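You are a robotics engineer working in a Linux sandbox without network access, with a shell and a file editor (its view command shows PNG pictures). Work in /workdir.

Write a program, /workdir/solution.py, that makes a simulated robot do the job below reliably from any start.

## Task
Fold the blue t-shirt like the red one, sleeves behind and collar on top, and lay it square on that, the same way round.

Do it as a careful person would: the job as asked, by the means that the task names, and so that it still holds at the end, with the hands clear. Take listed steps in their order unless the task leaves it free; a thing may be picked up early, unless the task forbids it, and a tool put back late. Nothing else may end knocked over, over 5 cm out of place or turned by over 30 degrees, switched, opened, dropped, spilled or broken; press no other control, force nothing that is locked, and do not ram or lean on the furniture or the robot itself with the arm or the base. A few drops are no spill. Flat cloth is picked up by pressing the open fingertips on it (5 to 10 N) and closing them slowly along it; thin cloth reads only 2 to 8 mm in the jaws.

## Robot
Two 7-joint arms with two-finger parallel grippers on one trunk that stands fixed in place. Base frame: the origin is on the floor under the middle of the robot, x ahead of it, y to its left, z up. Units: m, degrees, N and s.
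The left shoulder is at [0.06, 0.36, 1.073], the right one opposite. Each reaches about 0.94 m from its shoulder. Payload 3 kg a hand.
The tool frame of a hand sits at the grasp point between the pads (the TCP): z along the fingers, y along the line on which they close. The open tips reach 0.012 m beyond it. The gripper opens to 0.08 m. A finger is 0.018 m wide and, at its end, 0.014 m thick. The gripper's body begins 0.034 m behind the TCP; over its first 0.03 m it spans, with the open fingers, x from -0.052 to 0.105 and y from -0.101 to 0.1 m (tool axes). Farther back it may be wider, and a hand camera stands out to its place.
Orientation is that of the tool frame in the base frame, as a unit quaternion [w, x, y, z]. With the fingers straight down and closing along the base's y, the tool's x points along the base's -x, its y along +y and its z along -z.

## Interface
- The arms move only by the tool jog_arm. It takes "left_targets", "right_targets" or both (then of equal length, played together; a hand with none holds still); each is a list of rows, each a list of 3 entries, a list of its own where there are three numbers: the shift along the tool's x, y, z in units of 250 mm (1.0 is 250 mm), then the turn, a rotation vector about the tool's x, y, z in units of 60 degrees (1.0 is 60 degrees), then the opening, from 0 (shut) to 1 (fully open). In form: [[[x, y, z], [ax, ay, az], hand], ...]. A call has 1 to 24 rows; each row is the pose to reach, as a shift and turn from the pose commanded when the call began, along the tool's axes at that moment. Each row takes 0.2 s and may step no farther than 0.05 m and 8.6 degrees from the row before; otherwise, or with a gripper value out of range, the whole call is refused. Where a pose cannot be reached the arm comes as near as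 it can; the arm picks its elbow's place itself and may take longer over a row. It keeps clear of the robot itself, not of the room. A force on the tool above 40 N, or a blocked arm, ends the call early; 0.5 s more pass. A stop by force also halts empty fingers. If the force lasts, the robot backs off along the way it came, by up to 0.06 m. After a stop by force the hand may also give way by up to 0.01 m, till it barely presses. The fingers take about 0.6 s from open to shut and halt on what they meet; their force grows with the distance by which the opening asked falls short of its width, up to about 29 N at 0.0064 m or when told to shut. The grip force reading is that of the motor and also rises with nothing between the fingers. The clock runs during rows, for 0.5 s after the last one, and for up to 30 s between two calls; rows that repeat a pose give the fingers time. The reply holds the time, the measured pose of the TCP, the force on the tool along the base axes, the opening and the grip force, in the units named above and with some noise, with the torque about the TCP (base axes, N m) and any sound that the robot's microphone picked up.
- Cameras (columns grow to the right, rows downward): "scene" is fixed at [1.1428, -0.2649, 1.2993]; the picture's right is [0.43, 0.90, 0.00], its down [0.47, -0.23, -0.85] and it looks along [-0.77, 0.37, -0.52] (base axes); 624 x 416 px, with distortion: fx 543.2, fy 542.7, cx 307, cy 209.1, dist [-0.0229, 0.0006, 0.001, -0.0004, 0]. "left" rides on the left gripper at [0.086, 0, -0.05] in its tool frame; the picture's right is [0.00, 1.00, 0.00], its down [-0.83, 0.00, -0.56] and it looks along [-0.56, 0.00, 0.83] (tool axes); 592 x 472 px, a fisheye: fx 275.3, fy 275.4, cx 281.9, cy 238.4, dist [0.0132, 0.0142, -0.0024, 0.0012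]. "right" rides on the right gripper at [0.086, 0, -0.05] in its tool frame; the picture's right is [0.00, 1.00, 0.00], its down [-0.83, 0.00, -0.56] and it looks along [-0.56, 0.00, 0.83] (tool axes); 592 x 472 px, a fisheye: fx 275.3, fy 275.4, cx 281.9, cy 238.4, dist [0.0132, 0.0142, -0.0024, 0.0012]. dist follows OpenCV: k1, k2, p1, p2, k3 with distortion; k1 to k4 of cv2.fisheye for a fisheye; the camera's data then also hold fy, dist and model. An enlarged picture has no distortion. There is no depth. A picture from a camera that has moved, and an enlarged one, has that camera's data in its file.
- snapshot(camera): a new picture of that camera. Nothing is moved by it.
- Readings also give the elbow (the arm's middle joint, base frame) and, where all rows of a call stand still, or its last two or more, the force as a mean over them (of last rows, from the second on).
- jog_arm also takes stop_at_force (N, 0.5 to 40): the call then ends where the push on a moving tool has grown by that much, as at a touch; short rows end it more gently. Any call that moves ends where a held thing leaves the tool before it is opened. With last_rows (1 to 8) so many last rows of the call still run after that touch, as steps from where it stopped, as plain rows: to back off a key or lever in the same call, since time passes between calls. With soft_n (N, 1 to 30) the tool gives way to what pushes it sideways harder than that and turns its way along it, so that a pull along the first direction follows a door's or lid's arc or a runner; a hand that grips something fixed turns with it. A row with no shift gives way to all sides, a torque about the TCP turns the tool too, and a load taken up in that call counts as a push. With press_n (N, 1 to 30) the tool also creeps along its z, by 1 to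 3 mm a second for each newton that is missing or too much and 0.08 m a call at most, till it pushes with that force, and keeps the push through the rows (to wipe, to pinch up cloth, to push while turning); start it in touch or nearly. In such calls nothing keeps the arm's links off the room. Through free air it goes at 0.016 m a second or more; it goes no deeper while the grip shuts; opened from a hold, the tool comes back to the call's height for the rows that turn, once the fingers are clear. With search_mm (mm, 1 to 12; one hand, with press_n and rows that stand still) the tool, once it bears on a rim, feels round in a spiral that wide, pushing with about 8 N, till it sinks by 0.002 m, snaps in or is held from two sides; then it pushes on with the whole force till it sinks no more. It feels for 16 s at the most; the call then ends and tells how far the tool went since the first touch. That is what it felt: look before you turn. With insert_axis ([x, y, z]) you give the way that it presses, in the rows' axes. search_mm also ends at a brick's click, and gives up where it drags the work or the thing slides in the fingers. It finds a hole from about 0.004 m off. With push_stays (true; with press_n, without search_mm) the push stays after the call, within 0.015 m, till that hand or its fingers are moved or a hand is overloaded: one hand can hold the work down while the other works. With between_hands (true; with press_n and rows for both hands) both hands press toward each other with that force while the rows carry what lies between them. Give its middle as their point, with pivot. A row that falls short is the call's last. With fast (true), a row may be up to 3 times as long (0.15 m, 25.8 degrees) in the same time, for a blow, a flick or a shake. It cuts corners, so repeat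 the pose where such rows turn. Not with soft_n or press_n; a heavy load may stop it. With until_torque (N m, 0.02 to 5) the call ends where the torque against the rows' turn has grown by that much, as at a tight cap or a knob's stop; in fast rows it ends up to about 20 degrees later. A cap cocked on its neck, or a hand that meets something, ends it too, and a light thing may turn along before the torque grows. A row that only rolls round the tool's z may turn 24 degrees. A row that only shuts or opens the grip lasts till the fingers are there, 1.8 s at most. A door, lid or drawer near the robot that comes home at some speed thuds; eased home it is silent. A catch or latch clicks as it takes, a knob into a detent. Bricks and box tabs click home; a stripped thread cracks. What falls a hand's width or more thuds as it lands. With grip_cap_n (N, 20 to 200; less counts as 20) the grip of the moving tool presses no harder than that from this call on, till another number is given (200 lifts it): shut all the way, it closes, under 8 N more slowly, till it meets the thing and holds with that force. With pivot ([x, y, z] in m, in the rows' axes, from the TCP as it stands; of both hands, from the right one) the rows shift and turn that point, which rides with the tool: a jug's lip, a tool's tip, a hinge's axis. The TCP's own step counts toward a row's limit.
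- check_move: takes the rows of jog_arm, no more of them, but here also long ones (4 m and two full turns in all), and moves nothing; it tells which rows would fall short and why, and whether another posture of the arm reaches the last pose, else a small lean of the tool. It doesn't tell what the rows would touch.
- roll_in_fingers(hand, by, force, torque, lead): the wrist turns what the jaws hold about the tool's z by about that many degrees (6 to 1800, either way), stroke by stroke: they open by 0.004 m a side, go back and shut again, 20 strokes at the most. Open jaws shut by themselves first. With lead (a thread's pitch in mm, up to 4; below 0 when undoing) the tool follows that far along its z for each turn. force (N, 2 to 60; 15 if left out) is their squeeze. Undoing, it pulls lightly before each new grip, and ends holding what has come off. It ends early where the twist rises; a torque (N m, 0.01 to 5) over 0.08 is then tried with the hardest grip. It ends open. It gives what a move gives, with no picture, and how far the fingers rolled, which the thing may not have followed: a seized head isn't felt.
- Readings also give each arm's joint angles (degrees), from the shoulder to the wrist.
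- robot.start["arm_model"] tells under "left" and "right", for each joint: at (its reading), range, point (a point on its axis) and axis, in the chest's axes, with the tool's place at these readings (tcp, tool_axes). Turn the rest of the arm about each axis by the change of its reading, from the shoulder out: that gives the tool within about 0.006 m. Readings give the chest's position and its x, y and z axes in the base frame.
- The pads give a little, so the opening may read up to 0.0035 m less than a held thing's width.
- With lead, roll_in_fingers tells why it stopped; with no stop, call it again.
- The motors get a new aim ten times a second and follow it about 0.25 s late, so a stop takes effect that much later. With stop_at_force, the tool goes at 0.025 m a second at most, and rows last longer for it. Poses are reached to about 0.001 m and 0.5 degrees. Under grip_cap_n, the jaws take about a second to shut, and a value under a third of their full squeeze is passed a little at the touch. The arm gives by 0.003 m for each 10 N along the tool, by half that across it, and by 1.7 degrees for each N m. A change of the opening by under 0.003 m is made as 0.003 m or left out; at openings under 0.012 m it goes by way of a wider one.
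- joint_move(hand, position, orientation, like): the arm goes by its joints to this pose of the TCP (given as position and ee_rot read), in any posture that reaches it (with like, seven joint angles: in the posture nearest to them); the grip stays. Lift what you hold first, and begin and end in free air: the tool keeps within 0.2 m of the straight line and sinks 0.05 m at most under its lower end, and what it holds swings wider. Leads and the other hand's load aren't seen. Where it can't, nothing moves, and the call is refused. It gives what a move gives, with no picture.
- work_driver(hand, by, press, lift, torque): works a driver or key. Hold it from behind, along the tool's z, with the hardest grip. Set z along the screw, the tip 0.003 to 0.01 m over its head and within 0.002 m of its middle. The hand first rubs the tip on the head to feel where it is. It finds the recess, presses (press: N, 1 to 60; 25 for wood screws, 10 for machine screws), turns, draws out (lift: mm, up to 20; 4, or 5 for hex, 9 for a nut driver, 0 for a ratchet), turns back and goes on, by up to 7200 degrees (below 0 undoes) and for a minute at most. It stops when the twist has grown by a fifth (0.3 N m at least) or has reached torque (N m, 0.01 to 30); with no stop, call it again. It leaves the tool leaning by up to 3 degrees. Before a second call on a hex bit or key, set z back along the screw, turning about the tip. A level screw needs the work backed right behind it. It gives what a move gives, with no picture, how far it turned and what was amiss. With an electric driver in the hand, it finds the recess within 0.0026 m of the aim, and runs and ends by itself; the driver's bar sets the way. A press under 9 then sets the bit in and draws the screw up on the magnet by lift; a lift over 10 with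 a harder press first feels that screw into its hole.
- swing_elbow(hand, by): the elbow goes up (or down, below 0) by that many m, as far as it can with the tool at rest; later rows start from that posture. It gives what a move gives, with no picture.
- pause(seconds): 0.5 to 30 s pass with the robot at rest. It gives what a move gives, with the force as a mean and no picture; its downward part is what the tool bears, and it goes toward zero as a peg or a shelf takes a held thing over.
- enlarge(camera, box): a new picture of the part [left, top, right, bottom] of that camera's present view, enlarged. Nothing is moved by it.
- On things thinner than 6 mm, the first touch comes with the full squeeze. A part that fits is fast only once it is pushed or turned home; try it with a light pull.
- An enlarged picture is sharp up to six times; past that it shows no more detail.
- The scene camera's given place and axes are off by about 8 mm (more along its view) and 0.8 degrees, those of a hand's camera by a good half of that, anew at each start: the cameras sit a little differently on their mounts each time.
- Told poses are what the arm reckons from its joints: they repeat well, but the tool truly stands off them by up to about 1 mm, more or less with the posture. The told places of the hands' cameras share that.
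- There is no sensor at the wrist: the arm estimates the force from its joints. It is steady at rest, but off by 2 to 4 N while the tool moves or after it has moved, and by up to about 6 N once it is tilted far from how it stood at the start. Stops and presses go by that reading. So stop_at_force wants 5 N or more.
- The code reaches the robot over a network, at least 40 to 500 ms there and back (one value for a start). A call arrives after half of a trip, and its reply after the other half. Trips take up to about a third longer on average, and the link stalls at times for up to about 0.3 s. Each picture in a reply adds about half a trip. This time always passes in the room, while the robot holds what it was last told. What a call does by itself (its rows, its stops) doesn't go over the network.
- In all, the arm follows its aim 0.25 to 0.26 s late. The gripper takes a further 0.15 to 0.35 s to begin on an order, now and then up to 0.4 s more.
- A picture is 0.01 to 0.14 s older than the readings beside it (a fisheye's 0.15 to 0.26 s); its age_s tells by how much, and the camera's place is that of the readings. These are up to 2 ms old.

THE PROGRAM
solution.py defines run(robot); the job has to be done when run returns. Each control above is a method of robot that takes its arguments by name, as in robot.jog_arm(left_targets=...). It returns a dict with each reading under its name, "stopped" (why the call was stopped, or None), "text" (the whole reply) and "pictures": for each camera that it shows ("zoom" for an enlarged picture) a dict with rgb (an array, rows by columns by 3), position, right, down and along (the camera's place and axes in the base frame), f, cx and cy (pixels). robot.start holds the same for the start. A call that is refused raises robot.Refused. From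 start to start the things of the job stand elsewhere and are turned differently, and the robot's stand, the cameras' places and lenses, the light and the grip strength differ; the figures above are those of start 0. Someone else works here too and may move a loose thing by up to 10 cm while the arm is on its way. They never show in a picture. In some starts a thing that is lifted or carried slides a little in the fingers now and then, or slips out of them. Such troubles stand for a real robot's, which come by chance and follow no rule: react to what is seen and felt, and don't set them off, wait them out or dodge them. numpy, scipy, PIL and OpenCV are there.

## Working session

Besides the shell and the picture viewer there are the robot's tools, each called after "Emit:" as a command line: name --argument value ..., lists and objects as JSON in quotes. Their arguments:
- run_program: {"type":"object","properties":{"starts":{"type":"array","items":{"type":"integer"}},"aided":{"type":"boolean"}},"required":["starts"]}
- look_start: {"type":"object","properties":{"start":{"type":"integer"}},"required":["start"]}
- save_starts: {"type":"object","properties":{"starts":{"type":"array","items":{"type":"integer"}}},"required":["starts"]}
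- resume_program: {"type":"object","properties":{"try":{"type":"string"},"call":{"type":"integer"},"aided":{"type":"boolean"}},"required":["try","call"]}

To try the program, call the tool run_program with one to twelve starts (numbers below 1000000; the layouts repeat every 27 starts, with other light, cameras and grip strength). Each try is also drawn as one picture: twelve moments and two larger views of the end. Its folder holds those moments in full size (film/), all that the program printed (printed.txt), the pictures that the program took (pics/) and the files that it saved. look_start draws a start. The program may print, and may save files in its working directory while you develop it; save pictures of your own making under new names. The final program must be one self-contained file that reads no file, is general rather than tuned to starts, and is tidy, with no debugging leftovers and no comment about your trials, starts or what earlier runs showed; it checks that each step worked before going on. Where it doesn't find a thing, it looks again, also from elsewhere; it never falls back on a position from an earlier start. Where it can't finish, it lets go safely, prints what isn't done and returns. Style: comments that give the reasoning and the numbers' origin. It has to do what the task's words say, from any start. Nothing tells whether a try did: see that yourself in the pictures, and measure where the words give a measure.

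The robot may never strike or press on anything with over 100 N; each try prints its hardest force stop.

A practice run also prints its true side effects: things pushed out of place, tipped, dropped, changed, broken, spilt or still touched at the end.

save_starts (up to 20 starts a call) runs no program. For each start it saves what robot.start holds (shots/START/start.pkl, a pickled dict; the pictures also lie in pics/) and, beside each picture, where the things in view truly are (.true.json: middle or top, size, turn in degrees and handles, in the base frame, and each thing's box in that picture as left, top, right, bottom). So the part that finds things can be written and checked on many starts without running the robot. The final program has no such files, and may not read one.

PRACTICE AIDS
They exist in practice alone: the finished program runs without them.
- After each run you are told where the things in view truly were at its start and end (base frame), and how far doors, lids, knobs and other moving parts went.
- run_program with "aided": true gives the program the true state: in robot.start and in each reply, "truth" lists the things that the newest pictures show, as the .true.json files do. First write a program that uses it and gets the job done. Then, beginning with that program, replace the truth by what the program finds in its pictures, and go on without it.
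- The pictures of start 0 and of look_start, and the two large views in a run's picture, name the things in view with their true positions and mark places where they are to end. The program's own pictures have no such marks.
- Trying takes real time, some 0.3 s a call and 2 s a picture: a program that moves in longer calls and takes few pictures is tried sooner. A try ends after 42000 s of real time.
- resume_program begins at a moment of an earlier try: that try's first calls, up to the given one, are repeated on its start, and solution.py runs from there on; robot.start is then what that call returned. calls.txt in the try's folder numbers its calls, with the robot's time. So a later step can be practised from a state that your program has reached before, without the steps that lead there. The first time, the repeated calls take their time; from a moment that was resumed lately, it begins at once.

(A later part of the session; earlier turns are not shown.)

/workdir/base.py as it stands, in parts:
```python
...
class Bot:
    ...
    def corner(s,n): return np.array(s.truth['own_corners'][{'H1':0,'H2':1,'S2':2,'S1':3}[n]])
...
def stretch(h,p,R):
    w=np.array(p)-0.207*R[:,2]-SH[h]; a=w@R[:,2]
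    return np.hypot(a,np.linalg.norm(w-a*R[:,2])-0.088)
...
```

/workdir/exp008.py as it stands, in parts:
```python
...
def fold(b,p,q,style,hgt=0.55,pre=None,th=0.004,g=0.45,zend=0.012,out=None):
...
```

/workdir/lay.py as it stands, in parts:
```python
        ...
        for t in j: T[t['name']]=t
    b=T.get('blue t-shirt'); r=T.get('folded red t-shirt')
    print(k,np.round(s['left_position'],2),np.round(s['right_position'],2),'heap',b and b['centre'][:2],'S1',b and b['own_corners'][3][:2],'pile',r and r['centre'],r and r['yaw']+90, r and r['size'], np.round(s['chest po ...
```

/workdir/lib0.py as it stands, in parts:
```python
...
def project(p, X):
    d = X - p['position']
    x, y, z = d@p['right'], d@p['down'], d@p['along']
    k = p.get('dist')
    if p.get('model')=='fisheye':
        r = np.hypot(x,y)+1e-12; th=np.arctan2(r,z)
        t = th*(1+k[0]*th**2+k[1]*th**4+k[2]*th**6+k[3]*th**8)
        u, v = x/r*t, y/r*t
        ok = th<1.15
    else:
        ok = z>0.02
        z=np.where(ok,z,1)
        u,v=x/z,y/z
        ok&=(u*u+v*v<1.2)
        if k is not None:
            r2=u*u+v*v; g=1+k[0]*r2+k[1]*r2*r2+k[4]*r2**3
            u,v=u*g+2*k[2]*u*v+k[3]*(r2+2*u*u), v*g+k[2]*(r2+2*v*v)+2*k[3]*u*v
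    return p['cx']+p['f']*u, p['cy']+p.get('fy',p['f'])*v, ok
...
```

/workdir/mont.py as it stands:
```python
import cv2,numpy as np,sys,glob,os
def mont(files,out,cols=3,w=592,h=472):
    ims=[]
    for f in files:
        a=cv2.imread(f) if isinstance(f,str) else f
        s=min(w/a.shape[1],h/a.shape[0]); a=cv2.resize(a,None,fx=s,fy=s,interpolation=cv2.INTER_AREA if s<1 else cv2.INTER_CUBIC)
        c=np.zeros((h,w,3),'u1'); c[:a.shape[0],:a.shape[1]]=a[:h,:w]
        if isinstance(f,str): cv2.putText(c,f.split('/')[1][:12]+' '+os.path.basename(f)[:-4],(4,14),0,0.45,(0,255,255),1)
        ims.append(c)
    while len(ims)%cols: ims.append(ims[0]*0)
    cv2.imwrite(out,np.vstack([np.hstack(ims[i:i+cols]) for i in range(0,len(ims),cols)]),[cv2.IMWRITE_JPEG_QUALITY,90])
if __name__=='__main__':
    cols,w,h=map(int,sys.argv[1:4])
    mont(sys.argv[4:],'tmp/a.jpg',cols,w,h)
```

View /workdir/tmp/a.jpg

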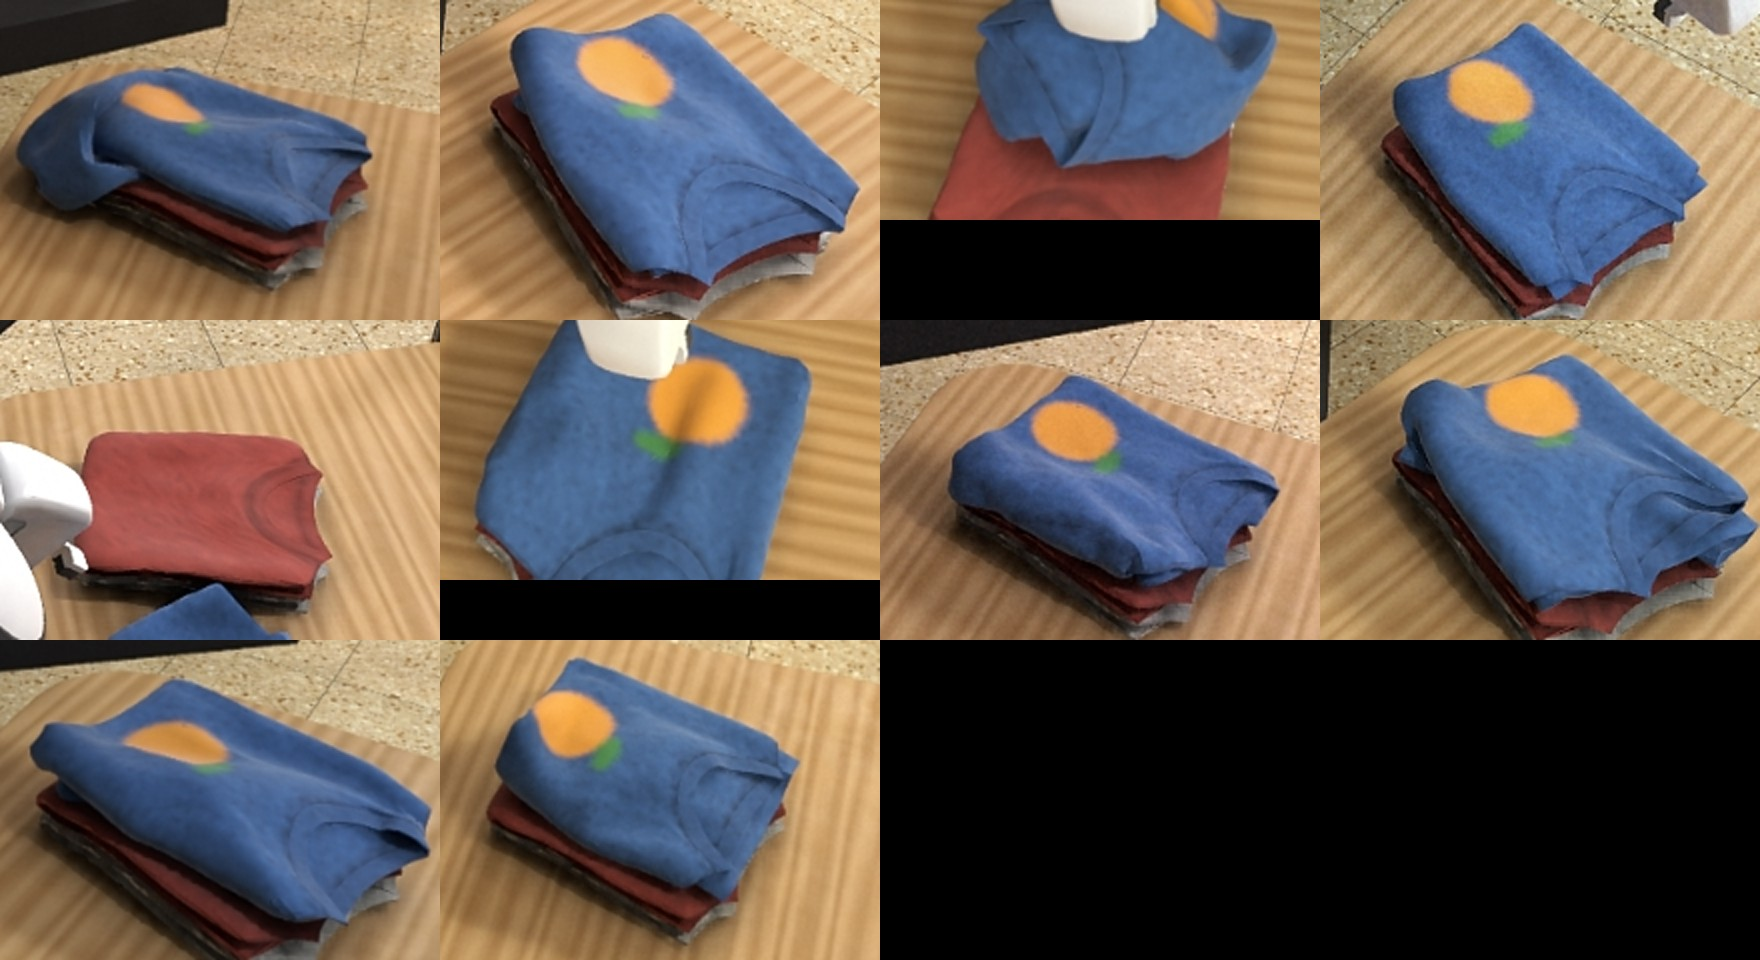

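```bash
mkdir -p /workdir/src && cd /workdir && cat > src/a_head.py <<'E'
"""Fold the blue t-shirt like the red one and lay it on the pile.

Cloth slides on the table, so every fold is made in the air, by gravity:
  1. spread: take a cuff, find the other cuff on the hanging shirt, pull the
     two apart and lay the shirt down with its front up;
  2. halve: lift it by the line half way between collar and hem and lay it down
     doubled, collar half on top;
  3. stack: lift it by the line that becomes one side of the parcel, so that this
     side's sleeve falls behind, and lay it on the pile with a stroke out and back
     that leaves the other side and sleeve underneath.
Every stage is measured from above before the next one is begun.
Lengths are in m, angles in degrees, in the base frame unless said otherwise.
"""
from collections import namedtuple

import cv2
import numpy as np
from scipy.spatial.transform import Rotation

HANDS = ('left', 'right')
OTHER = {'left': 'right', 'right': 'left'}
SIGN = {'left': 1, 'right': -1}
SHOULDER = {h: np.array([0.06, 0.36 * SIGN[h], 1.073]) for h in HANDS}
TIP = 0.012            # the finger tips reach this far beyond the TCP
UP = np.array([0.0, 0.0, 1.0])

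# The shirt, measured lying flat.
BODY = 0.315           # width
CUFF = 0.092           # length of a sleeve's open end
SPAN = 0.48            # between the sleeves' tips
DISC = 0.075           # diameter of the orange print on the centre line of the front
CREASE = 0.048         # half way from collar to hem lies this far below the print's middle
LAYER = 0.005          # one layer holds the pressing tips this far off the table


class Failed(Exception):
    """A step did not do what it should; the message says what."""


# ---------------------------------------------------------------- plane geometry

def unit(angle):
    return np.array([np.cos(np.radians(angle)), np.sin(np.radians(angle))])


def bearing(v):
    return float(np.degrees(np.arctan2(v[1], v[0])))


def wrap(angle, about=0.0):
    return (angle - about + 180) % 360 - 180 + about


def at(xy, z):
    return np.array([xy[0], xy[1], z])


class Frame(namedtuple('Frame', 'origin angle')):
    """Axes on the table. On a shirt, 'ahead' is towards the collar."""

    def axes(self):
        return np.array([unit(self.angle), unit(self.angle + 90)])

    def world(self, ahead_left):
        return self.origin + np.asarray(ahead_left, float) @ self.axes()

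    def local(self, xy):
        return (np.asarray(xy)[..., :2] - self.origin) @ self.axes().T

    def moved(self, ahead, left=0.0, turn=0.0):
        return Frame(self.world((ahead, left)), self.angle + turn)


class Slab(namedtuple('Slab', 'frame half top')):
    """A level rectangle: the table top or the top of the pile."""

    def outside(self, xy):
        """Distance from the outline, below zero within it."""
        d = np.abs(self.frame.local(xy)) - self.half
        return np.linalg.norm(np.maximum(d, 0), axis=-1) + np.minimum(d.max(-1), 0)

E
cat > src/b_vision.py <<'E'

# ---------------------------------------------------------------- pictures

def project(pic, points):
    """Pixel columns and rows of points, and whether the camera has them in free view."""
    d = points - pic['position']
    x, y, z = d @ pic['right'], d @ pic['down'], d @ pic['along']
    k = pic['dist']
    if pic.get('model') == 'fisheye':
        r = np.hypot(x, y) + 1e-9
        t = np.arctan2(r, z)
        seen = t < 1.02                       # the lens's image circle
        g = t * (1 + k[0] * t**2 + k[1] * t**4 + k[2] * t**6 + k[3] * t**8) / r
        u, v = x * g, y * g
    else:
        u, v = x / np.maximum(z, 0.02), y / np.maximum(z, 0.02)
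        r2 = u * u + v * v
        seen = (z > 0.02) & (r2 < 1.2)
        g = 1 + k[0] * r2 + k[1] * r2**2 + k[4] * r2**3
        u, v = (u * g + 2 * k[2] * u * v + k[3] * (r2 + 2 * u * u),
                v * g + k[2] * (r2 + 2 * v * v) + 2 * k[3] * u * v)
    col, row = pic['cx'] + pic['f'] * u, pic['cy'] + pic.get('fy', pic['f']) * v
    rows, cols = pic['rgb'].shape[:2]
    seen &= (col > 0) & (col < cols - 1) & (row > 0) & (row < rows - 1)
    if 'tool' in pic:
        # Where does the line of sight cross the plane of the fingers' near faces?
        tcp, rot, width = pic['tool']
        eye, ray = (pic['position'] - tcp) @ rot, d @ rot
        s = (0.012 - eye[0]) / np.minimum(ray[..., 0], -1e-6)
        side, depth = np.abs(eye[1] + s * ray[..., 1]), eye[2] + s * ray[..., 2]
        seen &= (depth > -0.02) & ~((depth < TIP + 0.008) & (side > width / 2 - 0.012))
    return col, row, seen


def sample(pic, points):
    """The picture's colours at a grid of points; black where they can't be seen."""
    col, row, seen = project(pic, points)
    rgb = cv2.remap(pic['rgb'], col.astype('f4'), row.astype('f4'), cv2.INTER_LINEAR)
    rgb[~seen] = 0
    return rgb, seen


def channels(rgb):
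    # Ratios of channels hold in any light; the 8 keeps dark grain from making colours.
    return np.moveaxis(rgb.astype('f4') + 8, -1, 0)


def is_blue(rgb):
    r, g, b = channels(rgb)
    return (b > 1.25 * r) & (b > 1.05 * g)


def is_red(rgb):
    r, g, b = channels(rgb)
    return (r > 1.5 * g) & (b > 0.75 * g)


def disc_kernel(radius):
    return cv2.getStructuringElement(cv2.MORPH_ELLIPSE, (2 * radius + 1,) * 2)


def main_blob(mask, close=2):
    """The largest patch of a mask with its holes filled, and its outline."""
    mask = cv2.morphologyEx(mask.astype('u1'), cv2.MORPH_CLOSE, disc_kernel(close))
    mask = cv2.morphologyEx(mask, cv2.MORPH_OPEN, disc_kernel(1))
    outlines, _ = cv2.findContours(mask, cv2.RETR_EXTERNAL, cv2.CHAIN_APPROX_NONE)
    if not outlines:
        raise Failed('the shirt is not in the picture')
    outline = max(outlines, key=cv2.contourArea)
    blob = cv2.drawContours(np.zeros_like(mask), [outline], -1, 1, -1)
    return blob > 0, outline[:, 0]


class TopView:
    """A picture redrawn as a map of the level plane at height z around a frame."""

    def __init__(self, pic, frame, z, half, step=0.001):
        self.frame, self.step = frame, step
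        ticks = np.arange(-half, half, step)
        self.local = np.stack(np.meshgrid(ticks, ticks), -1)
        self.xy = frame.world(self.local)
        self.rgb, self.seen = sample(pic, np.dstack([self.xy, np.full(self.xy.shape[:2], z)]))

    def blob(self, mask):
        """The main patch of a mask, and its outline in the base frame."""
        blob, outline = main_blob(mask)
        return blob, self.xy[outline[:, 1], outline[:, 0]]

    def area(self, mask):
        return mask.sum() * self.step**2


def locate(pics, colour, heights, near=None):
    """The hand-sized patch of a colour on which two or more cameras agree, or None."""
    best, place = 0.25, None
    for z in heights:
        views = [TopView(p, Frame(np.array([0.6, 0.0]), 0), z, 0.9, 0.01) for p in pics]
        votes = sum(colour(v.rgb) * 1.0 for v in views)
        against = sum((v.seen & ~colour(v.rgb)) * 1.0 for v in views)
        score = cv2.GaussianBlur(np.clip(votes - 1, 0, 2) - 0.5 * (votes > 0) * (against > 0), (0, 0), 6)
        xy = views[0].xy
        if near is not None:
            score *= np.linalg.norm(xy - near[:2], axis=-1) < 0.55
        i = np.unravel_index(score.argmax(), score.shape)
        if score[i] > best:
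            best, place = score[i], at(xy[i], z)
    return place


def find_table(pics, z, things):
    """The rectangle around the things that has the colour of the top they lie on."""
    frame, step = Frame(np.mean(things, 0), 0), 0.005
    votes, looks = 0, 0
    for pic in pics:
        view = TopView(pic, frame, z, 0.9, step)
        cloth = cv2.dilate((is_red(view.rgb) | is_blue(view.rgb)).astype('u1'), disc_kernel(5)) > 0
        near = np.min([np.linalg.norm(view.xy - t, axis=-1) for t in things], 0) < 0.19
        seen = cv2.erode(view.seen.astype('u1'), disc_kernel(2)) > 0
        r, g, b = np.log(channels(cv2.blur(view.rgb, (3, 3))))
        # Hue and saturation tell wood from floor; brightness varies with the shadows.
        tone = np.dstack([(r - g) / 0.06, (g - b) / 0.16, g / 0.7])
        wood = np.median(tone[near & seen & ~cloth], 0)
        like = np.linalg.norm(tone - wood, axis=-1) < 1
        votes = votes + seen * np.where(like | (cloth & near), 1.0, -1.5)
        looks = looks + seen
    score = (votes / np.maximum(looks, 1) - 0.05).astype('f4')
    mid, best = len(score) // 2, None
    for angle in np.arange(-45, 45, 1.0):
        turned = cv2.warpAffine(score, cv2.getRotationMatrix2D((mid, mid), angle, 1), score.shape)
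        lo, hi = [mid - 15] * 2, [mid + 15] * 2
        for axis in (0, 1) * 3:               # move each pair of sides to its best place in turn
            band = turned[lo[1]:hi[1]].sum(0) if axis == 0 else turned[:, lo[0]:hi[0]].sum(1)
            total = np.r_[0, np.cumsum(band)]
            lo[axis], hi[axis] = total[:mid].argmin(), mid + total[mid:].argmax()
        value = total[hi[1]] - total[lo[1]]
        if best is None or value > best[0]:
            best = value, angle, np.array(lo), np.array(hi)
    _, angle, lo, hi = best
    centre = ((lo + hi - 1) / 2 - mid) * step
    return Slab(Frame(frame.origin, angle).moved(*centre), (hi - lo) / 2 * step, z)


def edge_line(outline, frame, side, start, end):
    """Offset (at ahead = 0) and slope of a shape's left (+1) or right (-1) edge over a stretch."""
    p = frame.local(outline)
    cuts = np.arange(start, end, 0.004)
    rim = [(a, side * (side * p[m, 1]).max()) for a in cuts if (m := np.abs(p[:, 0] - a) < 0.002).any()]
    if len(rim) < 0.7 * len(cuts):
        raise Failed('an edge of the shirt is missing')
    a, b = np.array(rim).T
    i, j = np.triu_indices(len(a), len(a) // 4)
    slope = np.median((b[j] - b[i]) / (a[j] - a[i]))     # medians pass over folds and sleeves
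    return float(np.median(b - slope * a)), float(slope)


def find_pile(pic, near, top):
    """The red shirt's rectangle, 'ahead' towards its collar."""
    # Its edges are rounded: the outline lies 15 mm below the top.
    view = TopView(pic, Frame(near[:2], 0), top - 0.015, 0.24)
    blob, outline = view.blob(is_red(view.rgb))
    centre, size, angle = cv2.minAreaRect(outline.astype('f4'))
    if not 0.14 < min(size) <= max(size) < 0.3 or view.area(blob) < 0.8 * size[0] * size[1]:
        raise Failed('the red shirt is not in full view')
    frame = Frame(np.array(centre), angle + 90 * (size[1] > size[0]))
    # The fold is a full straight edge; of the collar only two points reach the rectangle's end.
    ahead = frame.local(view.xy[blob])[:, 0]
    if (ahead > max(size) / 2 - 0.015).sum() > (ahead < 0.015 - max(size) / 2).sum():
        frame = frame.moved(0, turn=180)
    (left, a), (right, b) = (edge_line(outline, frame, s, -0.08, 0.08) for s in (1, -1))
    frame = frame.moved(0, (left + right) / 2, np.degrees((a + b) / 2))
    return Slab(frame._replace(angle=wrap(frame.angle)), np.array([max(size), left - right]) / 2, top)


def shirt_shape(view):
    """The blue shirt with its print: mask, outline, and the print's middle or None."""
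    blue = is_blue(view.rgb)
    r, g, b = channels(view.rgb)
    # The print is much more saturated than wood, and lies within the shirt's hull.
    hull = cv2.convexHull(main_blob(blue, 4)[1])
    within = cv2.fillConvexPoly(np.zeros(blue.shape, 'u1'), hull, 1) > 0
    around = view.seen & ~within & ~is_red(view.rgb)
    orange = within & (r > 1.05 * g) & (b / r < 0.72 * np.median((b / r)[around]))
    orange = cv2.morphologyEx(orange.astype('u1'), cv2.MORPH_OPEN, disc_kernel(3)) > 0
    leaf = within & (g > 1.1 * r)
    blob, outline = view.blob(blue | leaf | (cv2.dilate(orange.astype('u1'), disc_kernel(4)) > 0) & within)
    if view.area(orange) < 0.3 * np.pi / 4 * DISC**2:
        return blob, outline, None
    return blob, outline, fit_disc(view, orange)


def fit_disc(view, orange):
    """Middle of the print, of which a part may be folded away."""
    rim = view.blob(orange)[1]
    centre = rim.mean(0)
    for tolerance in (0.02, 0.01, 0.006, 0.004, 0.004):
        d = rim - centre
        r = np.linalg.norm(d, axis=1)
        on = r > DISC / 2 - tolerance         # a cut-off side lies inside the circle
        if on.sum() > 20:
            centre = centre + np.linalg.lstsq(d[on] / r[on, None], r[on] - DISC / 2, rcond=None)[0]
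    return centre


def find_corners(outline):
    """Corners of a lying shirt as (tip, direction into the cloth), likely cuff tips first."""
    middle = outline.mean(0)
    poly = cv2.approxPolyDP(outline.astype('f4'), 0.005, True)[:, 0].astype(float)
    if cv2.contourArea(poly.astype('f4'), True) < 0:
        poly = poly[::-1]
    edges = np.roll(poly, -1, 0) - poly
    headings = np.array([bearing(e) for e in edges])
    turns = wrap(headings - np.roll(headings, 1))
    reach = np.linalg.norm(poly - middle, axis=1)
    found = []
    for i in np.flatnonzero(turns > 45):
        # A cuff is a straight edge of known length between two square corners.
        # The sleeve slants down, so the tip is the corner farther from the middle.
        misfit = 5 - 10 * reach[i]
        for j, edge in (((i + 1) % len(poly), edges[i]), (i - 1, edges[i - 1])):
            if turns[j] > 35 and reach[j] < reach[i]:
                misfit = min(misfit, abs(np.linalg.norm(edge) - CUFF) / 0.01
                             + (abs(turns[i] - 90) + abs(turns[j] - 90)) / 90)
        inward = headings[i] + (180 - turns[i]) / 2
        close = outline[np.linalg.norm(outline - poly[i], axis=1) < 0.012]
        found.append((misfit, close[(close @ unit(inward)).argmin()], wrap(inward)))
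    return [(tip, inward, misfit) for misfit, tip, inward in sorted(found, key=lambda f: f[0])]

E
cat > dev.py <<'E'
import glob, json, pickle, numpy as np, cv2, importlib, os
def build():
    open('/workdir/fold.py','w').write(''.join(open(f).read() for f in sorted(glob.glob('/workdir/src/*.py'))).rstrip()+'\n')
build()
import fold as F
from lib0 import load as load0
import mont
def load(f):
    p=load0(f)
    if p.get('model')=='fisheye':
        # tool pose from the camera pose
        C=np.array([p['right'],p['down'],p['along']]).T; c=np.array([[0,1,0],[-0.829,0,-0.559],[-0.559,0,0.829]]).T
        R=C@c.T; p['tool']=(p['position']-R@[0.086,0,-0.05],R,0.08)
    return p
def pix(view,xy):
    l=(view.frame.local(xy)-view.local[0,0])/view.step; return np.round(l).astype('i4')
def rect(s): return s.frame.world(np.array([[1,1],[1,-1],[-1,-1],[-1,1]])*s.half)
def show(view,polys=(),pts=(),text=''):
    a=view.rgb[...,::-1].copy()
    for p,c in polys: cv2.polylines(a,[pix(view,p)],True,c,1)
    for p,c in pts: cv2.circle(a,tuple(int(x) for x in pix(view,p)),4,c,1)
    a=np.ascontiguousarray(a.transpose(1,0,2)[::-1,::-1])
    cv2.putText(a,text,(3,14),0,0.45,(255,255,255),3); cv2.putText(a,text,(3,14),0,0.45,(0,0,0),1); return a
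def truth(k):
    T={}
    for f in glob.glob(f'/workdir/shots/{k%27}/**/*.true.json',recursive=True):
        for t in json.load(open(f))['things']: T[t['name']]=t
    return T['blue t-shirt'],T['folded red t-shirt']
E
cat > t1.py <<'E'
from dev import *
import time
for k in range(40):
    s=pickle.load(open(f'shots/{k}/start.pkl','rb'))
    pics=[load(f'shots/{k}/pics/000_{c}.png') for c in ('scene','left','right')]
    b,r=truth(k); t=time.time()
    B=F.locate(pics,F.is_blue,np.arange(0.6,0.92,0.02))
    R=None if B is None else F.locate(pics,F.is_red,B[2]+np.arange(-0.04,0.09,0.02),B)
    print(k,None if B is None else (B-b['centre']).round(3),None if R is None else (R-r['centre']).round(3),round(time.time()-t,1))
print({k:(v if k!='rgb' else 0) for k,v in s['pictures']['left'].items()},s['pictures']['scene'].keys())
E
ls shots/0 shots/0/pics; python3 t1.py
```

```text
shots/0:
pics
start.pkl

shots/0/pics:
000_left.json
000_left.png
000_left.true.json
000_right.json
000_right.png
000_right.true.json
000_scene.json
000_scene.png
000_scene.true.json
0 [-0.016 -0.002 -0.012] [ 0.022 -0.007 -0.001] 0.2
1 [-0.02  -0.004 -0.012] [-0.006  0.017 -0.001] 0.2
2 [-0.011 -0.016 -0.032] [ 0.011 -0.006 -0.021] 0.2
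3 [-0.014 -0.004 -0.012] [0.    0.002 0.019] 0.2
4 [-0.006 -0.009 -0.012] [ 0.01  -0.013 -0.021] 0.2
5 [ 0.004  0.019 -0.012] [ 0.015  0.    -0.001] 0.2
6 [-0.009 -0.008 -0.012] [ 0.002 -0.01  -0.001] 0.2
7 [-0.007  0.    -0.012] [-0.021  0.005 -0.001] 0.2
8 [-0.011 -0.014 -0.012] [ 0.008 -0.016 -0.001] 0.2
9 [-0.012 -0.003 -0.012] [ 0.001 -0.002  0.019] 0.2
10 [-0.004 -0.002 -0.012] [ 0.017  0.001 -0.021] 0.2
11 [-0.003 -0.009 -0.012] [ 0.005 -0.009 -0.021] 0.2
12 [-0.019 -0.004 -0.012] [-0.003 -0.003 -0.001] 0.3
13 [-0.013 -0.012  0.008] [ 0.022 -0.016 -0.001] 0.3
14 [-0.013 -0.009 -0.012] [-0.002  0.001 -0.001] 0.3
15 [-0.019 -0.001 -0.012] [-0.004  0.002 -0.001] 0.2
16 [-0.025 -0.013 -0.012] [ 0.024  0.002 -0.021] 0.2
17 [-0.009 -0.011 -0.012] [-0.001 -0.01  -0.001] 0.2
18 [-0.013 -0.003 -0.012] [-0.002  0.002 -0.001] 0.2
19 [-0.001  0.001 -0.032] [-0.002 -0.013 -0.001] 0.2
20 [-0.018  0.003 -0.012] [-0.006 -0.003  0.019] 0.2
21 [-0.003 -0.01  -0.012] [ 0.012  0.001 -0.021] 0.2
22 [-0.019 -0.005 -0.012] [-0.004 -0.004 -0.021] 0.2
23 [-0.023 -0.001 -0.012] [ 0.007 -0.033 -0.021] 0.2
24 [-0.007 -0.007 -0.012] [ 0.023 -0.011 -0.001] 0.2
25 [-0.013 -0.003 -0.012] [ 0.017 -0.01  -0.001] 0.2
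26 [-0.009 -0.011  0.008] [ 0.039 -0.015 -0.001] 0.2
27 [-0.016 -0.012 -0.012] [ 0.002 -0.007 -0.001] 0.2
28 [-0.01  -0.014 -0.012] [ 0.014 -0.003 -0.021] 0.2
29 [-0.011 -0.006  0.008] [ 0.041 -0.006 -0.001] 0.2
30 [-0.004 -0.014 -0.012] [ 0.    -0.008 -0.021] 0.2
31 [-0.016  0.011 -0.012] [ 0.     0.007 -0.001] 0.2
32 [ 0.004  0.019 -0.012] [ 0.025 -0.01  -0.001] 0.2
33 [-0.019 -0.008 -0.012] [ 0.042  0.    -0.001] 0.2
34 [-0.017  0.01  -0.032] [-0.011 -0.025 -0.001] 0.2
35 [-0.011 -0.014 -0.012] [ 0.018 -0.016 -0.001] 0.2
36 [-0.002 -0.013  0.008] None 0.2
37 [-0.004 -0.002 -0.012] [-0.003  0.011 -0.001] 0.2
38 [-0.003 -0.009 -0.012] [-0.005 -0.009 -0.021] 0.2
39 [-0.019  0.006 -0.012] [ 0.007 -0.003 -0.001] 0.2
{'position': array([0.5361, 0.1692, 1.0944]), 'right': array([5.0e-04, 1.0e+00, 2.1e-03]), 'down': array([ 0.827 , -0.0016,  0.5622]), 'along': array([ 0.5622,  0.0014, -0.827 ]), 'f': 275.3, 'cx': 281.9, 'cy': 238.4, 'fy': 275.4, 'dist': array([ 0.0132,  0.0142, -0.0024,  0.0012]), 'model': 'fisheye', 'age_s': 0.244, 'rgb': 0} dict_keys(['position', 'right', 'down', 'along', 'f', 'cx', 'cy', 'fy', 'dist', 'model', 'age_s', 'rgb'])
```

```bash
cd /workdir && cat > t2.py <<'E'
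from dev import *
import time
ims=[];ims2=[]
for k in range(28,40):
    P=[load(f) for f in sorted(glob.glob(f'runs/011_start{k}/pics/*.png'))[3:]]
    b,r=truth(k); t=time.time()
    T=F.find_table(P[:2],0.728,[np.array(b['centre'][:2]),np.array(r['centre'][:2])])
    s=f"{k} table {T.frame.origin.round(3)} {T.frame.angle} {(2*T.half).round(3)} {time.time()-t:.1f}s"
    for j in (2,5):
        try:
            pl=F.find_pile(P[j],np.array(r['centre'])+0.01,0.772)
            s+=f" | pile {(F.Frame(np.array(r['centre'][:2]),r['yaw']+90).local(pl.frame.origin)*1000).round()} {F.wrap(pl.frame.angle-r['yaw']-90):.1f} {(2000*pl.half).round()}"
        except F.Failed as e: s+=f' | {e}'
    for j in (4,6):
        v=F.TopView(P[j],F.Frame(np.array(b['centre'][:2]),0),0.733,0.2)
        blob,o,d=F.shirt_shape(v); C=F.find_corners(o)
        s+=f" | S1 {((C[0][0]-b['own_corners'][3][:2])*1000).round()} {C[0][1]:.0f} {C[0][2]:.1f} {C[1][2]:.1f}"
        ims2.append(show(v,[(o,(0,255,0))],[(c[0],(0,0,255) if i==0 else (0,255,255)) for i,c in enumerate(C)],str(k)))
    print(s)
    ims.append(show(F.TopView(P[1],F.Frame(np.array([0.65,0]),0),0.728,0.8,0.004),[(rect(T),(255,0,0)),(rect(pl),(0,255,0))],text=str(k)))
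mont.mont(ims,'tmp/a.jpg',4,400,400); mont.mont(ims2,'tmp/b.jpg',6,300,300)
E
python3 t2.py
```

```text
28 table [0.656 0.129] -45.0 [0.86 0.58] 0.1s | pile [0. 1.] 0.6 [227. 183.] | pile [-1.  1.] 0.6 [225. 182.] | S1 [-11.  -3.] -28 0.4 3.0 | S1 [-10.  -6.] -27 0.5 3.8
29 table [0.692 0.023] -44.0 [0.855 0.575] 0.1s | pile [ 1. -0.] 0.8 [220. 177.] | pile [-3.  3.] 1.7 [226. 184.] | S1 [219. -97.] 170 3.8 3.8 | S1 [-15.  -1.] -38 0.4 3.5
30 table [0.65  0.062] -45.0 [0.855 0.58 ] 0.1s | pile [-2.  4.] 1.5 [228. 183.] | pile [-5.  1.] 0.5 [224. 181.] | S1 [-12.  -6.] -10 0.4 3.8 | S1 [136. 101.] -88 2.7 3.8
31 table [0.649 0.127] -45.0 [0.875 0.57 ] 0.1s | pile [1. 3.] 0.9 [220. 177.] | pile [-4. -2.] 0.9 [230. 186.] | S1 [-10.  -1.] -29 0.6 3.1 | S1 [-14.  -7.] -29 0.2 3.2
32 table [ 0.556 -0.314] 0.0 [0.575 0.845] 0.1s | pile [-3. -2.] 1.7 [227. 183.] | pile [-6.  5.] 1.7 [223. 180.] | S1 [-10.   4.] -97 3.7 3.7 | S1 [-9. 13.] -94 0.3 2.8
33 table [ 0.707 -0.152] 43.0 [0.365 0.955] 0.1s | pile [ 4. -4.] 0.6 [222. 180.] | pile [-4. -6.] -0.2 [225. 182.] | S1 [ -2. -13.] -26 0.6 3.7 | S1 [-11. -13.] -28 0.6 3.4
34 table [0.849 0.135] 0.0 [0.565 0.85 ] 0.1s | pile [-0. -2.] 1.3 [222. 179.] | pile [-5.  4.] -1.2 [218. 187.] | S1 [-11.  -3.] -65 1.3 3.4 | S1 [-11.   3.] -66 3.8 3.8
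35 table [0.749 0.083] 43.0 [0.575 0.94 ] 0.1s | pile [-4. -4.] 1.3 [216. 174.] | pile [-8. -0.] 0.5 [216. 175.] | S1 [134.  97.] -89 2.0 3.8 | S1 [128. 105.] -82 3.4 3.8
36 table [0.652 0.053] 44.0 [0.56 0.86] 0.1s | pile [-4. -3.] 1.8 [223. 180.] | pile [2. 2.] 1.3 [229. 185.] | S1 [-11. -10.] -41 0.6 3.1 | S1 [-12.   2.] -40 0.8 3.0
37 table [0.69  0.161] -44.0 [0.87  0.585] 0.1s | pile [-6.  2.] 1.3 [231. 186.] | pile [ 3. -2.] 1.3 [228. 184.] | S1 [-18.  -4.] -33 0.3 2.9 | S1 [-11.  -4.] -35 0.6 3.6
38 table [0.688 0.091] -45.0 [0.85  0.575] 0.1s | pile [-3.  0.] 0.5 [225. 183.] | pile [-3.  1.] 0.9 [225. 182.] | S1 [-8. -8.] -22 0.3 3.8 | S1 [-10.  -7.] -21 0.9 3.7
39 table [0.765 0.026] -45.0 [0.855 0.585] 0.1s | pile [1. 2.] 1.2 [218. 177.] | pile [0. 1.] 1.1 [230. 186.] | S1 [-6.  0.] -47 3.8 3.8 | S1 [-11.   5.] -47 0.3 3.7
```

View /workdir/tmp/a.jpg

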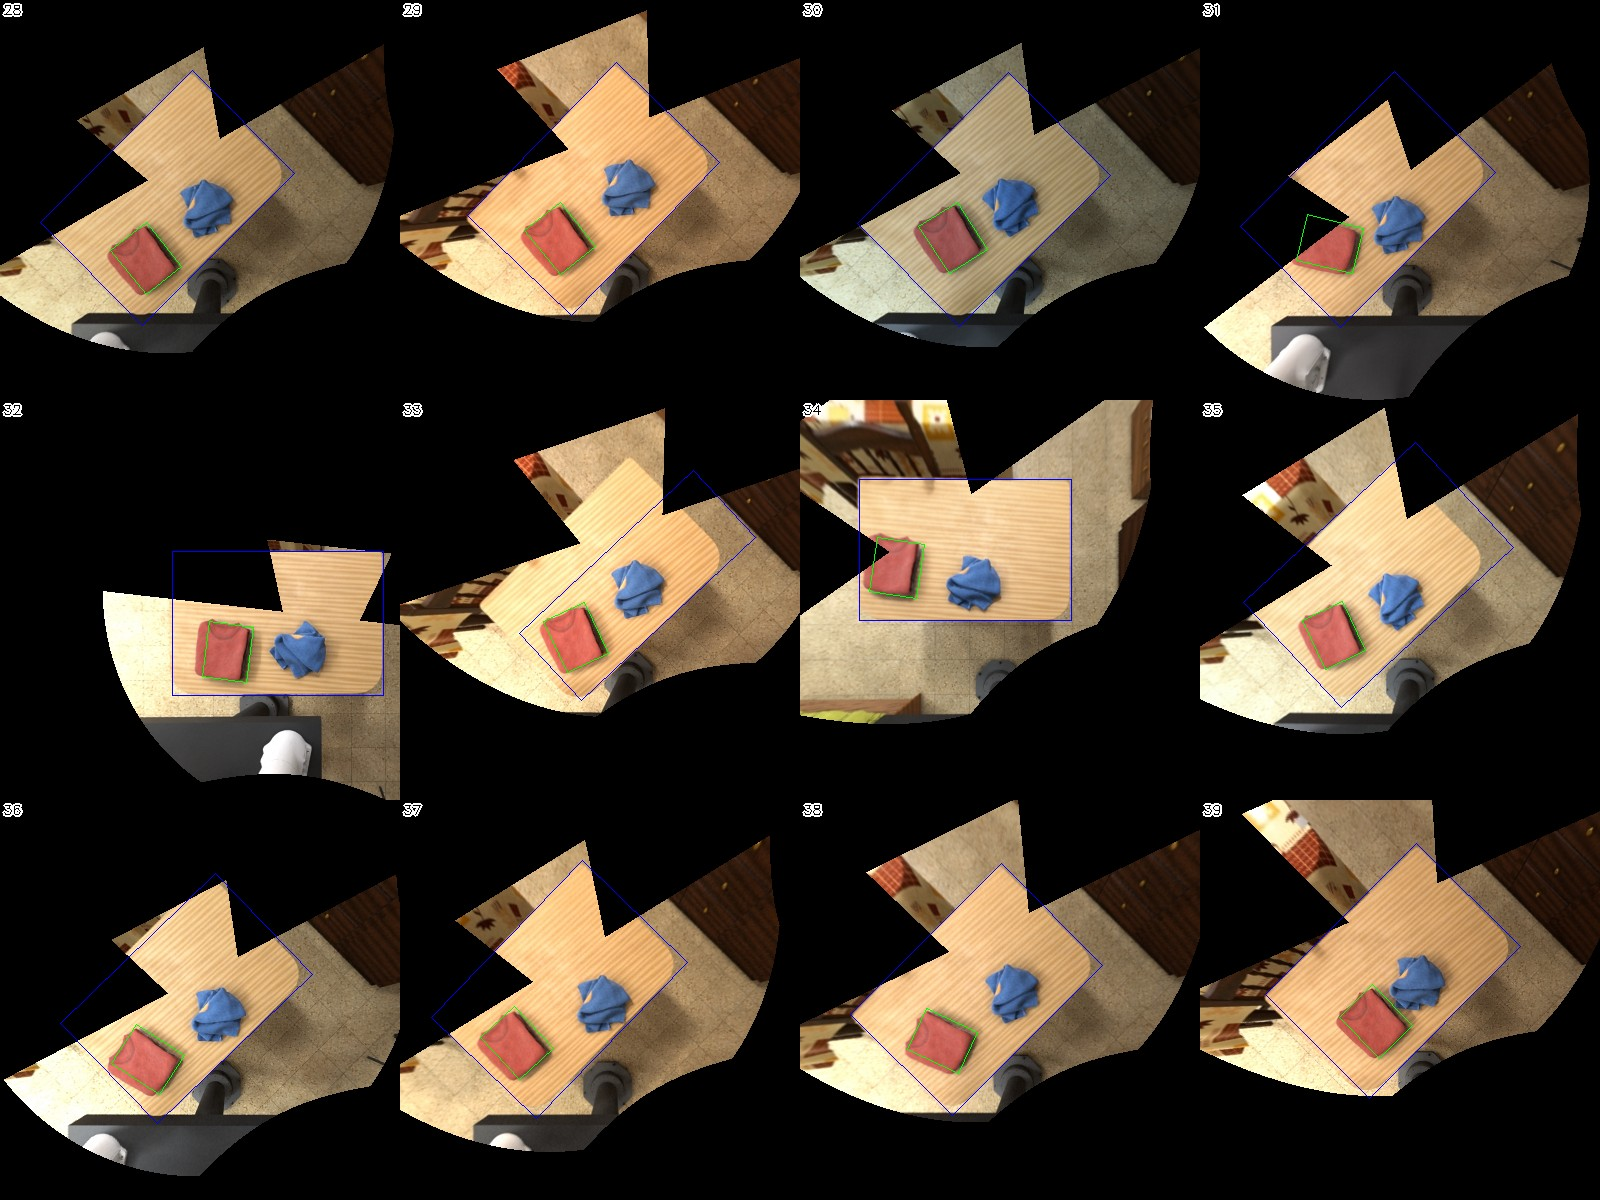

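View /workdir/tmp/b.jpg

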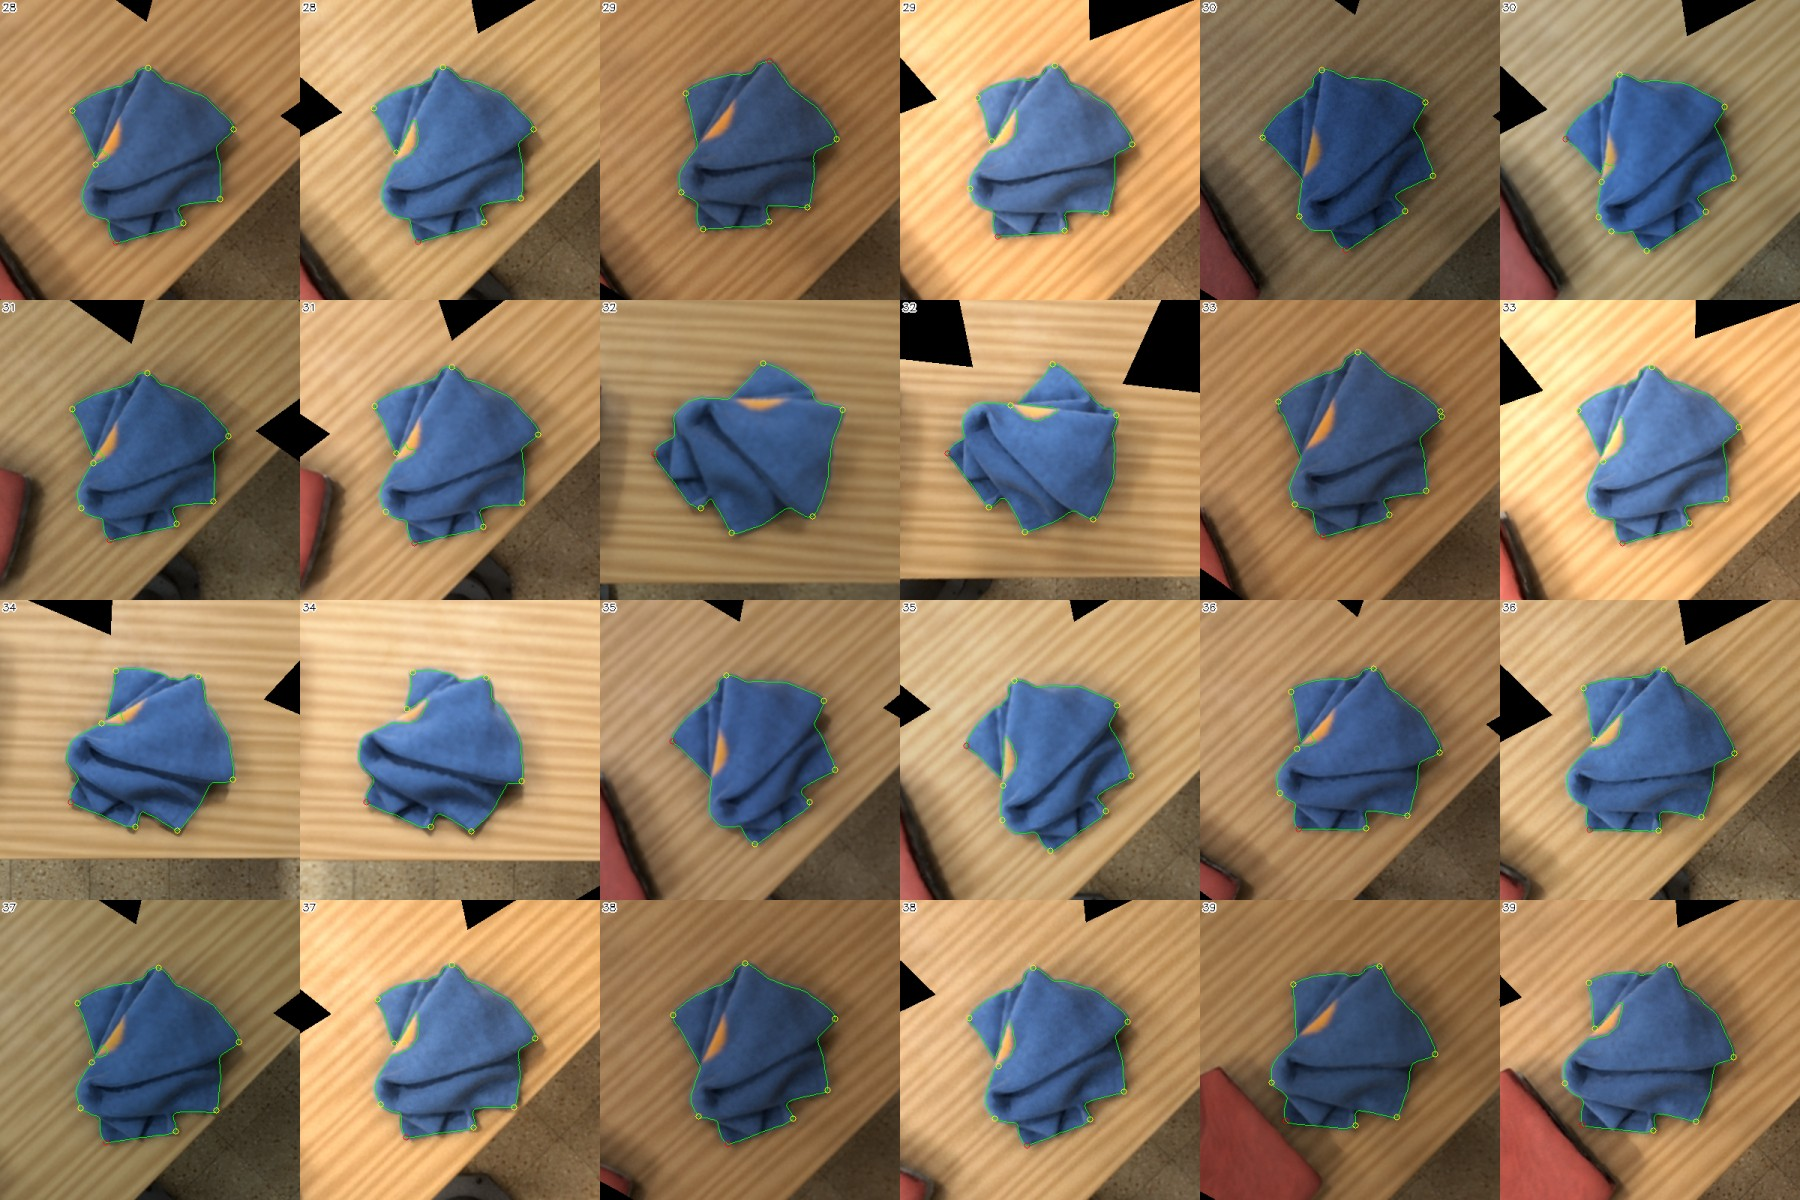

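```bash
cd /workdir && python3 - <<'E'
s=open('src/b_vision.py').read()
a=s.index('def find_table'); b=s.index('def edge_line')
s=s[:a]+'''def best_rectangle(score):
    """Angle, centre and half sides (in cells) of the rectangle round the middle with the highest sum."""
    mid, best = len(score) // 2, None
    for angle in np.arange(-45, 45, 1.0):
        turned = cv2.warpAffine(score, cv2.getRotationMatrix2D((mid, mid), angle, 1), score.shape)
        lo, hi = np.full(2, mid - 15), np.full(2, mid + 15)
        for axis in (0, 1) * 3:               # move each pair of sides to its best place in turn
            band = turned[lo[1]:hi[1]].sum(0) if axis == 0 else turned[:, lo[0]:hi[0]].sum(1)
            total = np.r_[0, np.cumsum(band)]
            lo[axis], hi[axis] = total[:mid].argmin(), mid + total[mid:].argmax()
        value = total[hi[1]] - total[lo[1]]
        if best is None or value > best[0]:
            best = value, angle, (lo + hi - 1) / 2 - mid, (hi - lo) / 2
    return best[1:]


def find_table(pics, z, things):
    """The table top: a rectangle round the things, coloured unlike what lies beyond it.

    Floor and wood are alike, and differ from camera to camera, so each picture's own colours
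    within and beyond the rectangle are counted, and the rectangle is fitted to them anew.
    """
    frame, step = Frame(np.mean(things, 0), 0), 0.005
    views = [TopView(p, frame, z, 0.9, step) for p in pics]
    xy = views[0].xy
    near = np.min([np.linalg.norm(xy - t, axis=-1) for t in things], 0)
    within, beyond = near < 0.2, near > 0.5
    for _ in range(4):
        score = np.full(near.shape, -0.05, 'f4')
        for view in views:
            cloth = cv2.dilate((is_red(view.rgb) | is_blue(view.rgb)).astype('u1'), disc_kernel(5)) > 0
            cloth &= near < 0.22
            seen = (cv2.erode(view.seen.astype('u1'), disc_kernel(2)) > 0) & ~cloth
            r, g, b = np.log(channels(cv2.blur(view.rgb, (3, 3))))
            tone = np.clip(np.dstack([(r - g) * 50 + 8, (g - b) * 25 + 8, g * 8 - 16]), 0, 31).astype(int)
            odds = []
            for part in (within, beyond):
                counts = np.histogramdd(tone[part & seen], [np.arange(33)] * 3)[0]
                counts = gaussian_filter(counts, (0.7, 0.7, 1.5)) / max(counts.sum(), 1)
                odds.append(np.log(counts[tuple(np.moveaxis(tone, -1, 0))] + 1e-4))
            score += seen * np.clip(odds[0] - odds[1] - 0.5, -1.5, 1) + 0.5 * cloth
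        angle, centre, half = best_rectangle(score)
        table = Slab(Frame(frame.origin, angle).moved(*centre * step), half * step, z)
        within, beyond = table.outside(xy) < -0.02, table.outside(xy) > 0.02
    return table


'''+s[b:]
a=s.index('def find_corners')
s=s[:a]+'''def find_corners(outline):
    """Corners of a lying shirt as (misfit, tip, direction into the cloth), likely cuff tips first."""
    if cv2.contourArea(outline.astype('f4'), True) < 0:
        outline = outline[::-1]
    arm = 16                                  # outline points lie about 1 mm apart
    back, on = outline - np.roll(outline, arm, 0), np.roll(outline, -arm, 0) - outline
    turn = wrap(np.degrees(np.arctan2(on[:, 1], on[:, 0]) - np.arctan2(back[:, 1], back[:, 0])))
    turn = gaussian_filter(turn, 1.5, mode='wrap')
    corners = np.flatnonzero((turn > 45) & (turn == maximum_filter(turn, 2 * arm, mode='wrap')))
    middle = outline.mean(0)
    reach = np.linalg.norm(outline - middle, axis=1)
    found = []
    for n, i in enumerate(corners):
        # A cuff is a straight edge of known length between two square corners.
        # The sleeve slants down, so its tip is the corner farther from the middle.
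        misfit = 8 - 10 * reach[i]
        for j, way in ((corners[(n + 1) % len(corners)], 1), (corners[n - 1], -1)):
            if reach[j] < reach[i]:
                edge = outline[(i + way * np.arange(way * (j - i) % len(outline))) % len(outline)]
                chord = outline[j] - outline[i]
                bulge = np.abs((edge - outline[i]) @ unit(bearing(chord) + 90)).max()
                misfit = min(misfit, abs(np.linalg.norm(chord) - CUFF) / 0.01 + bulge / 0.005
                             + (abs(turn[i] - 85) + abs(turn[j] - 85)) / 45)
        found.append((misfit, outline[i], bearing(on[i] - back[i])))
    return sorted(found, key=lambda corner: corner[0])

'''
open('src/b_vision.py','w').write(s)
s=open('src/a_head.py').read()
s=s.replace("from scipy.spatial","from scipy.ndimage import gaussian_filter, maximum_filter\nfrom scipy.spatial")
open('src/a_head.py','w').write(s)
s=open('t2.py').read()
s=s.replace("{((C[0][0]-b['own_corners'][3][:2])*1000).round()} {C[0][1]:.0f} {C[0][2]:.1f} {C[1][2]:.1f}","{((C[0][1]-b['own_corners'][3][:2])*1000).round()} {C[0][2]:.0f} {C[0][0]:.1f} {C[1][0]:.1f}").replace("[(c[0],(0,0,255)","[(c[1],(0,0,255)")
open('t2.py','w').write(s)
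E
python3 t2.py
```

```text
28 table [0.654 0.134] -45.0 [0.86  0.575] 0.3s | pile [0. 1.] 0.6 [227. 183.] | pile [-1.  1.] 0.6 [225. 182.] | S1 [-11.  -3.] -23 0.8 3.4 | S1 [-9. -5.] -23 1.0 3.3
29 table [0.688 0.03 ] -44.0 [0.85 0.57] 0.3s | pile [ 1. -0.] 0.8 [220. 177.] | pile [-3.  3.] 1.7 [226. 184.] | S1 [-3. -5.] -36 1.5 4.7 | S1 [-14.   0.] -35 1.2 3.6
30 table [0.652 0.062] 44.0 [0.575 0.855] 0.3s | pile [-2.  4.] 1.5 [228. 183.] | pile [-5.  1.] 0.5 [224. 181.] | S1 [-12.  -6.] -5 1.2 4.3 | S1 [-13.  -8.] -5 1.0 3.6
31 table [0.647 0.132] -45.0 [0.865 0.565] 0.3s | pile [1. 3.] 0.9 [220. 177.] | pile [-4. -2.] 0.9 [230. 186.] | S1 [-9.  0.] -27 0.8 3.0 | S1 [-13.  -6.] -27 1.1 3.5
32 table [ 0.559 -0.31 ] 1.0 [0.57 0.84] 0.3s | pile [-3. -2.] 1.7 [227. 183.] | pile [-6.  5.] 1.7 [223. 180.] | S1 [-7.  3.] -99 2.2 5.3 | S1 [-8. 12.] -95 0.8 2.9
33 table [ 0.721 -0.014] 44.0 [0.57  0.855] 0.3s | pile [ 4. -4.] 0.6 [222. 180.] | pile [-4. -6.] -0.2 [225. 182.] | S1 [ -1. -12.] -21 1.7 5.6 | S1 [-10. -12.] -23 1.1 3.7
34 table [0.849 0.135] 0.0 [0.565 0.84 ] 0.3s | pile [-0. -2.] 1.3 [222. 179.] | pile [-5.  4.] -1.2 [218. 187.] | S1 [-10.  -3.] -65 1.4 3.9 | S1 [-10.   3.] -70 1.6 2.7
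35 table [0.712 0.128] -45.0 [0.84  0.555] 0.3s | pile [-4. -4.] 1.3 [216. 174.] | pile [-8. -0.] 0.5 [216. 175.] | S1 [ -3. -13.] -5 1.1 3.4 | S1 [-12.  -8.] -8 1.3 3.4
36 table [0.653 0.062] -45.0 [0.85 0.57] 0.3s | pile [-4. -3.] 1.8 [223. 180.] | pile [2. 2.] 1.3 [229. 185.] | S1 [-9. -8.] -41 1.1 3.6 | S1 [-11.   3.] -41 0.9 3.1
37 table [0.688 0.17 ] -44.0 [0.865 0.575] 0.2s | pile [-6.  2.] 1.3 [231. 186.] | pile [ 3. -2.] 1.3 [228. 184.] | S1 [-17.  -3.] -28 1.3 3.3 | S1 [-10.  -3.] -35 1.3 3.3
38 table [0.687 0.096] -45.0 [0.85 0.57] 0.3s | pile [-3.  0.] 0.5 [225. 183.] | pile [-3.  1.] 0.9 [225. 182.] | S1 [-7. -7.] -18 1.3 4.5 | S1 [-9. -5.] -19 1.3 3.4
39 table [0.759 0.031] -45.0 [0.86  0.575] 0.3s | pile [1. 2.] 1.2 [218. 177.] | pile [0. 1.] 1.1 [230. 186.] | S1 [-7. -1.] -47 1.6 4.4 | S1 [-11.   5.] -51 1.6 3.7
```

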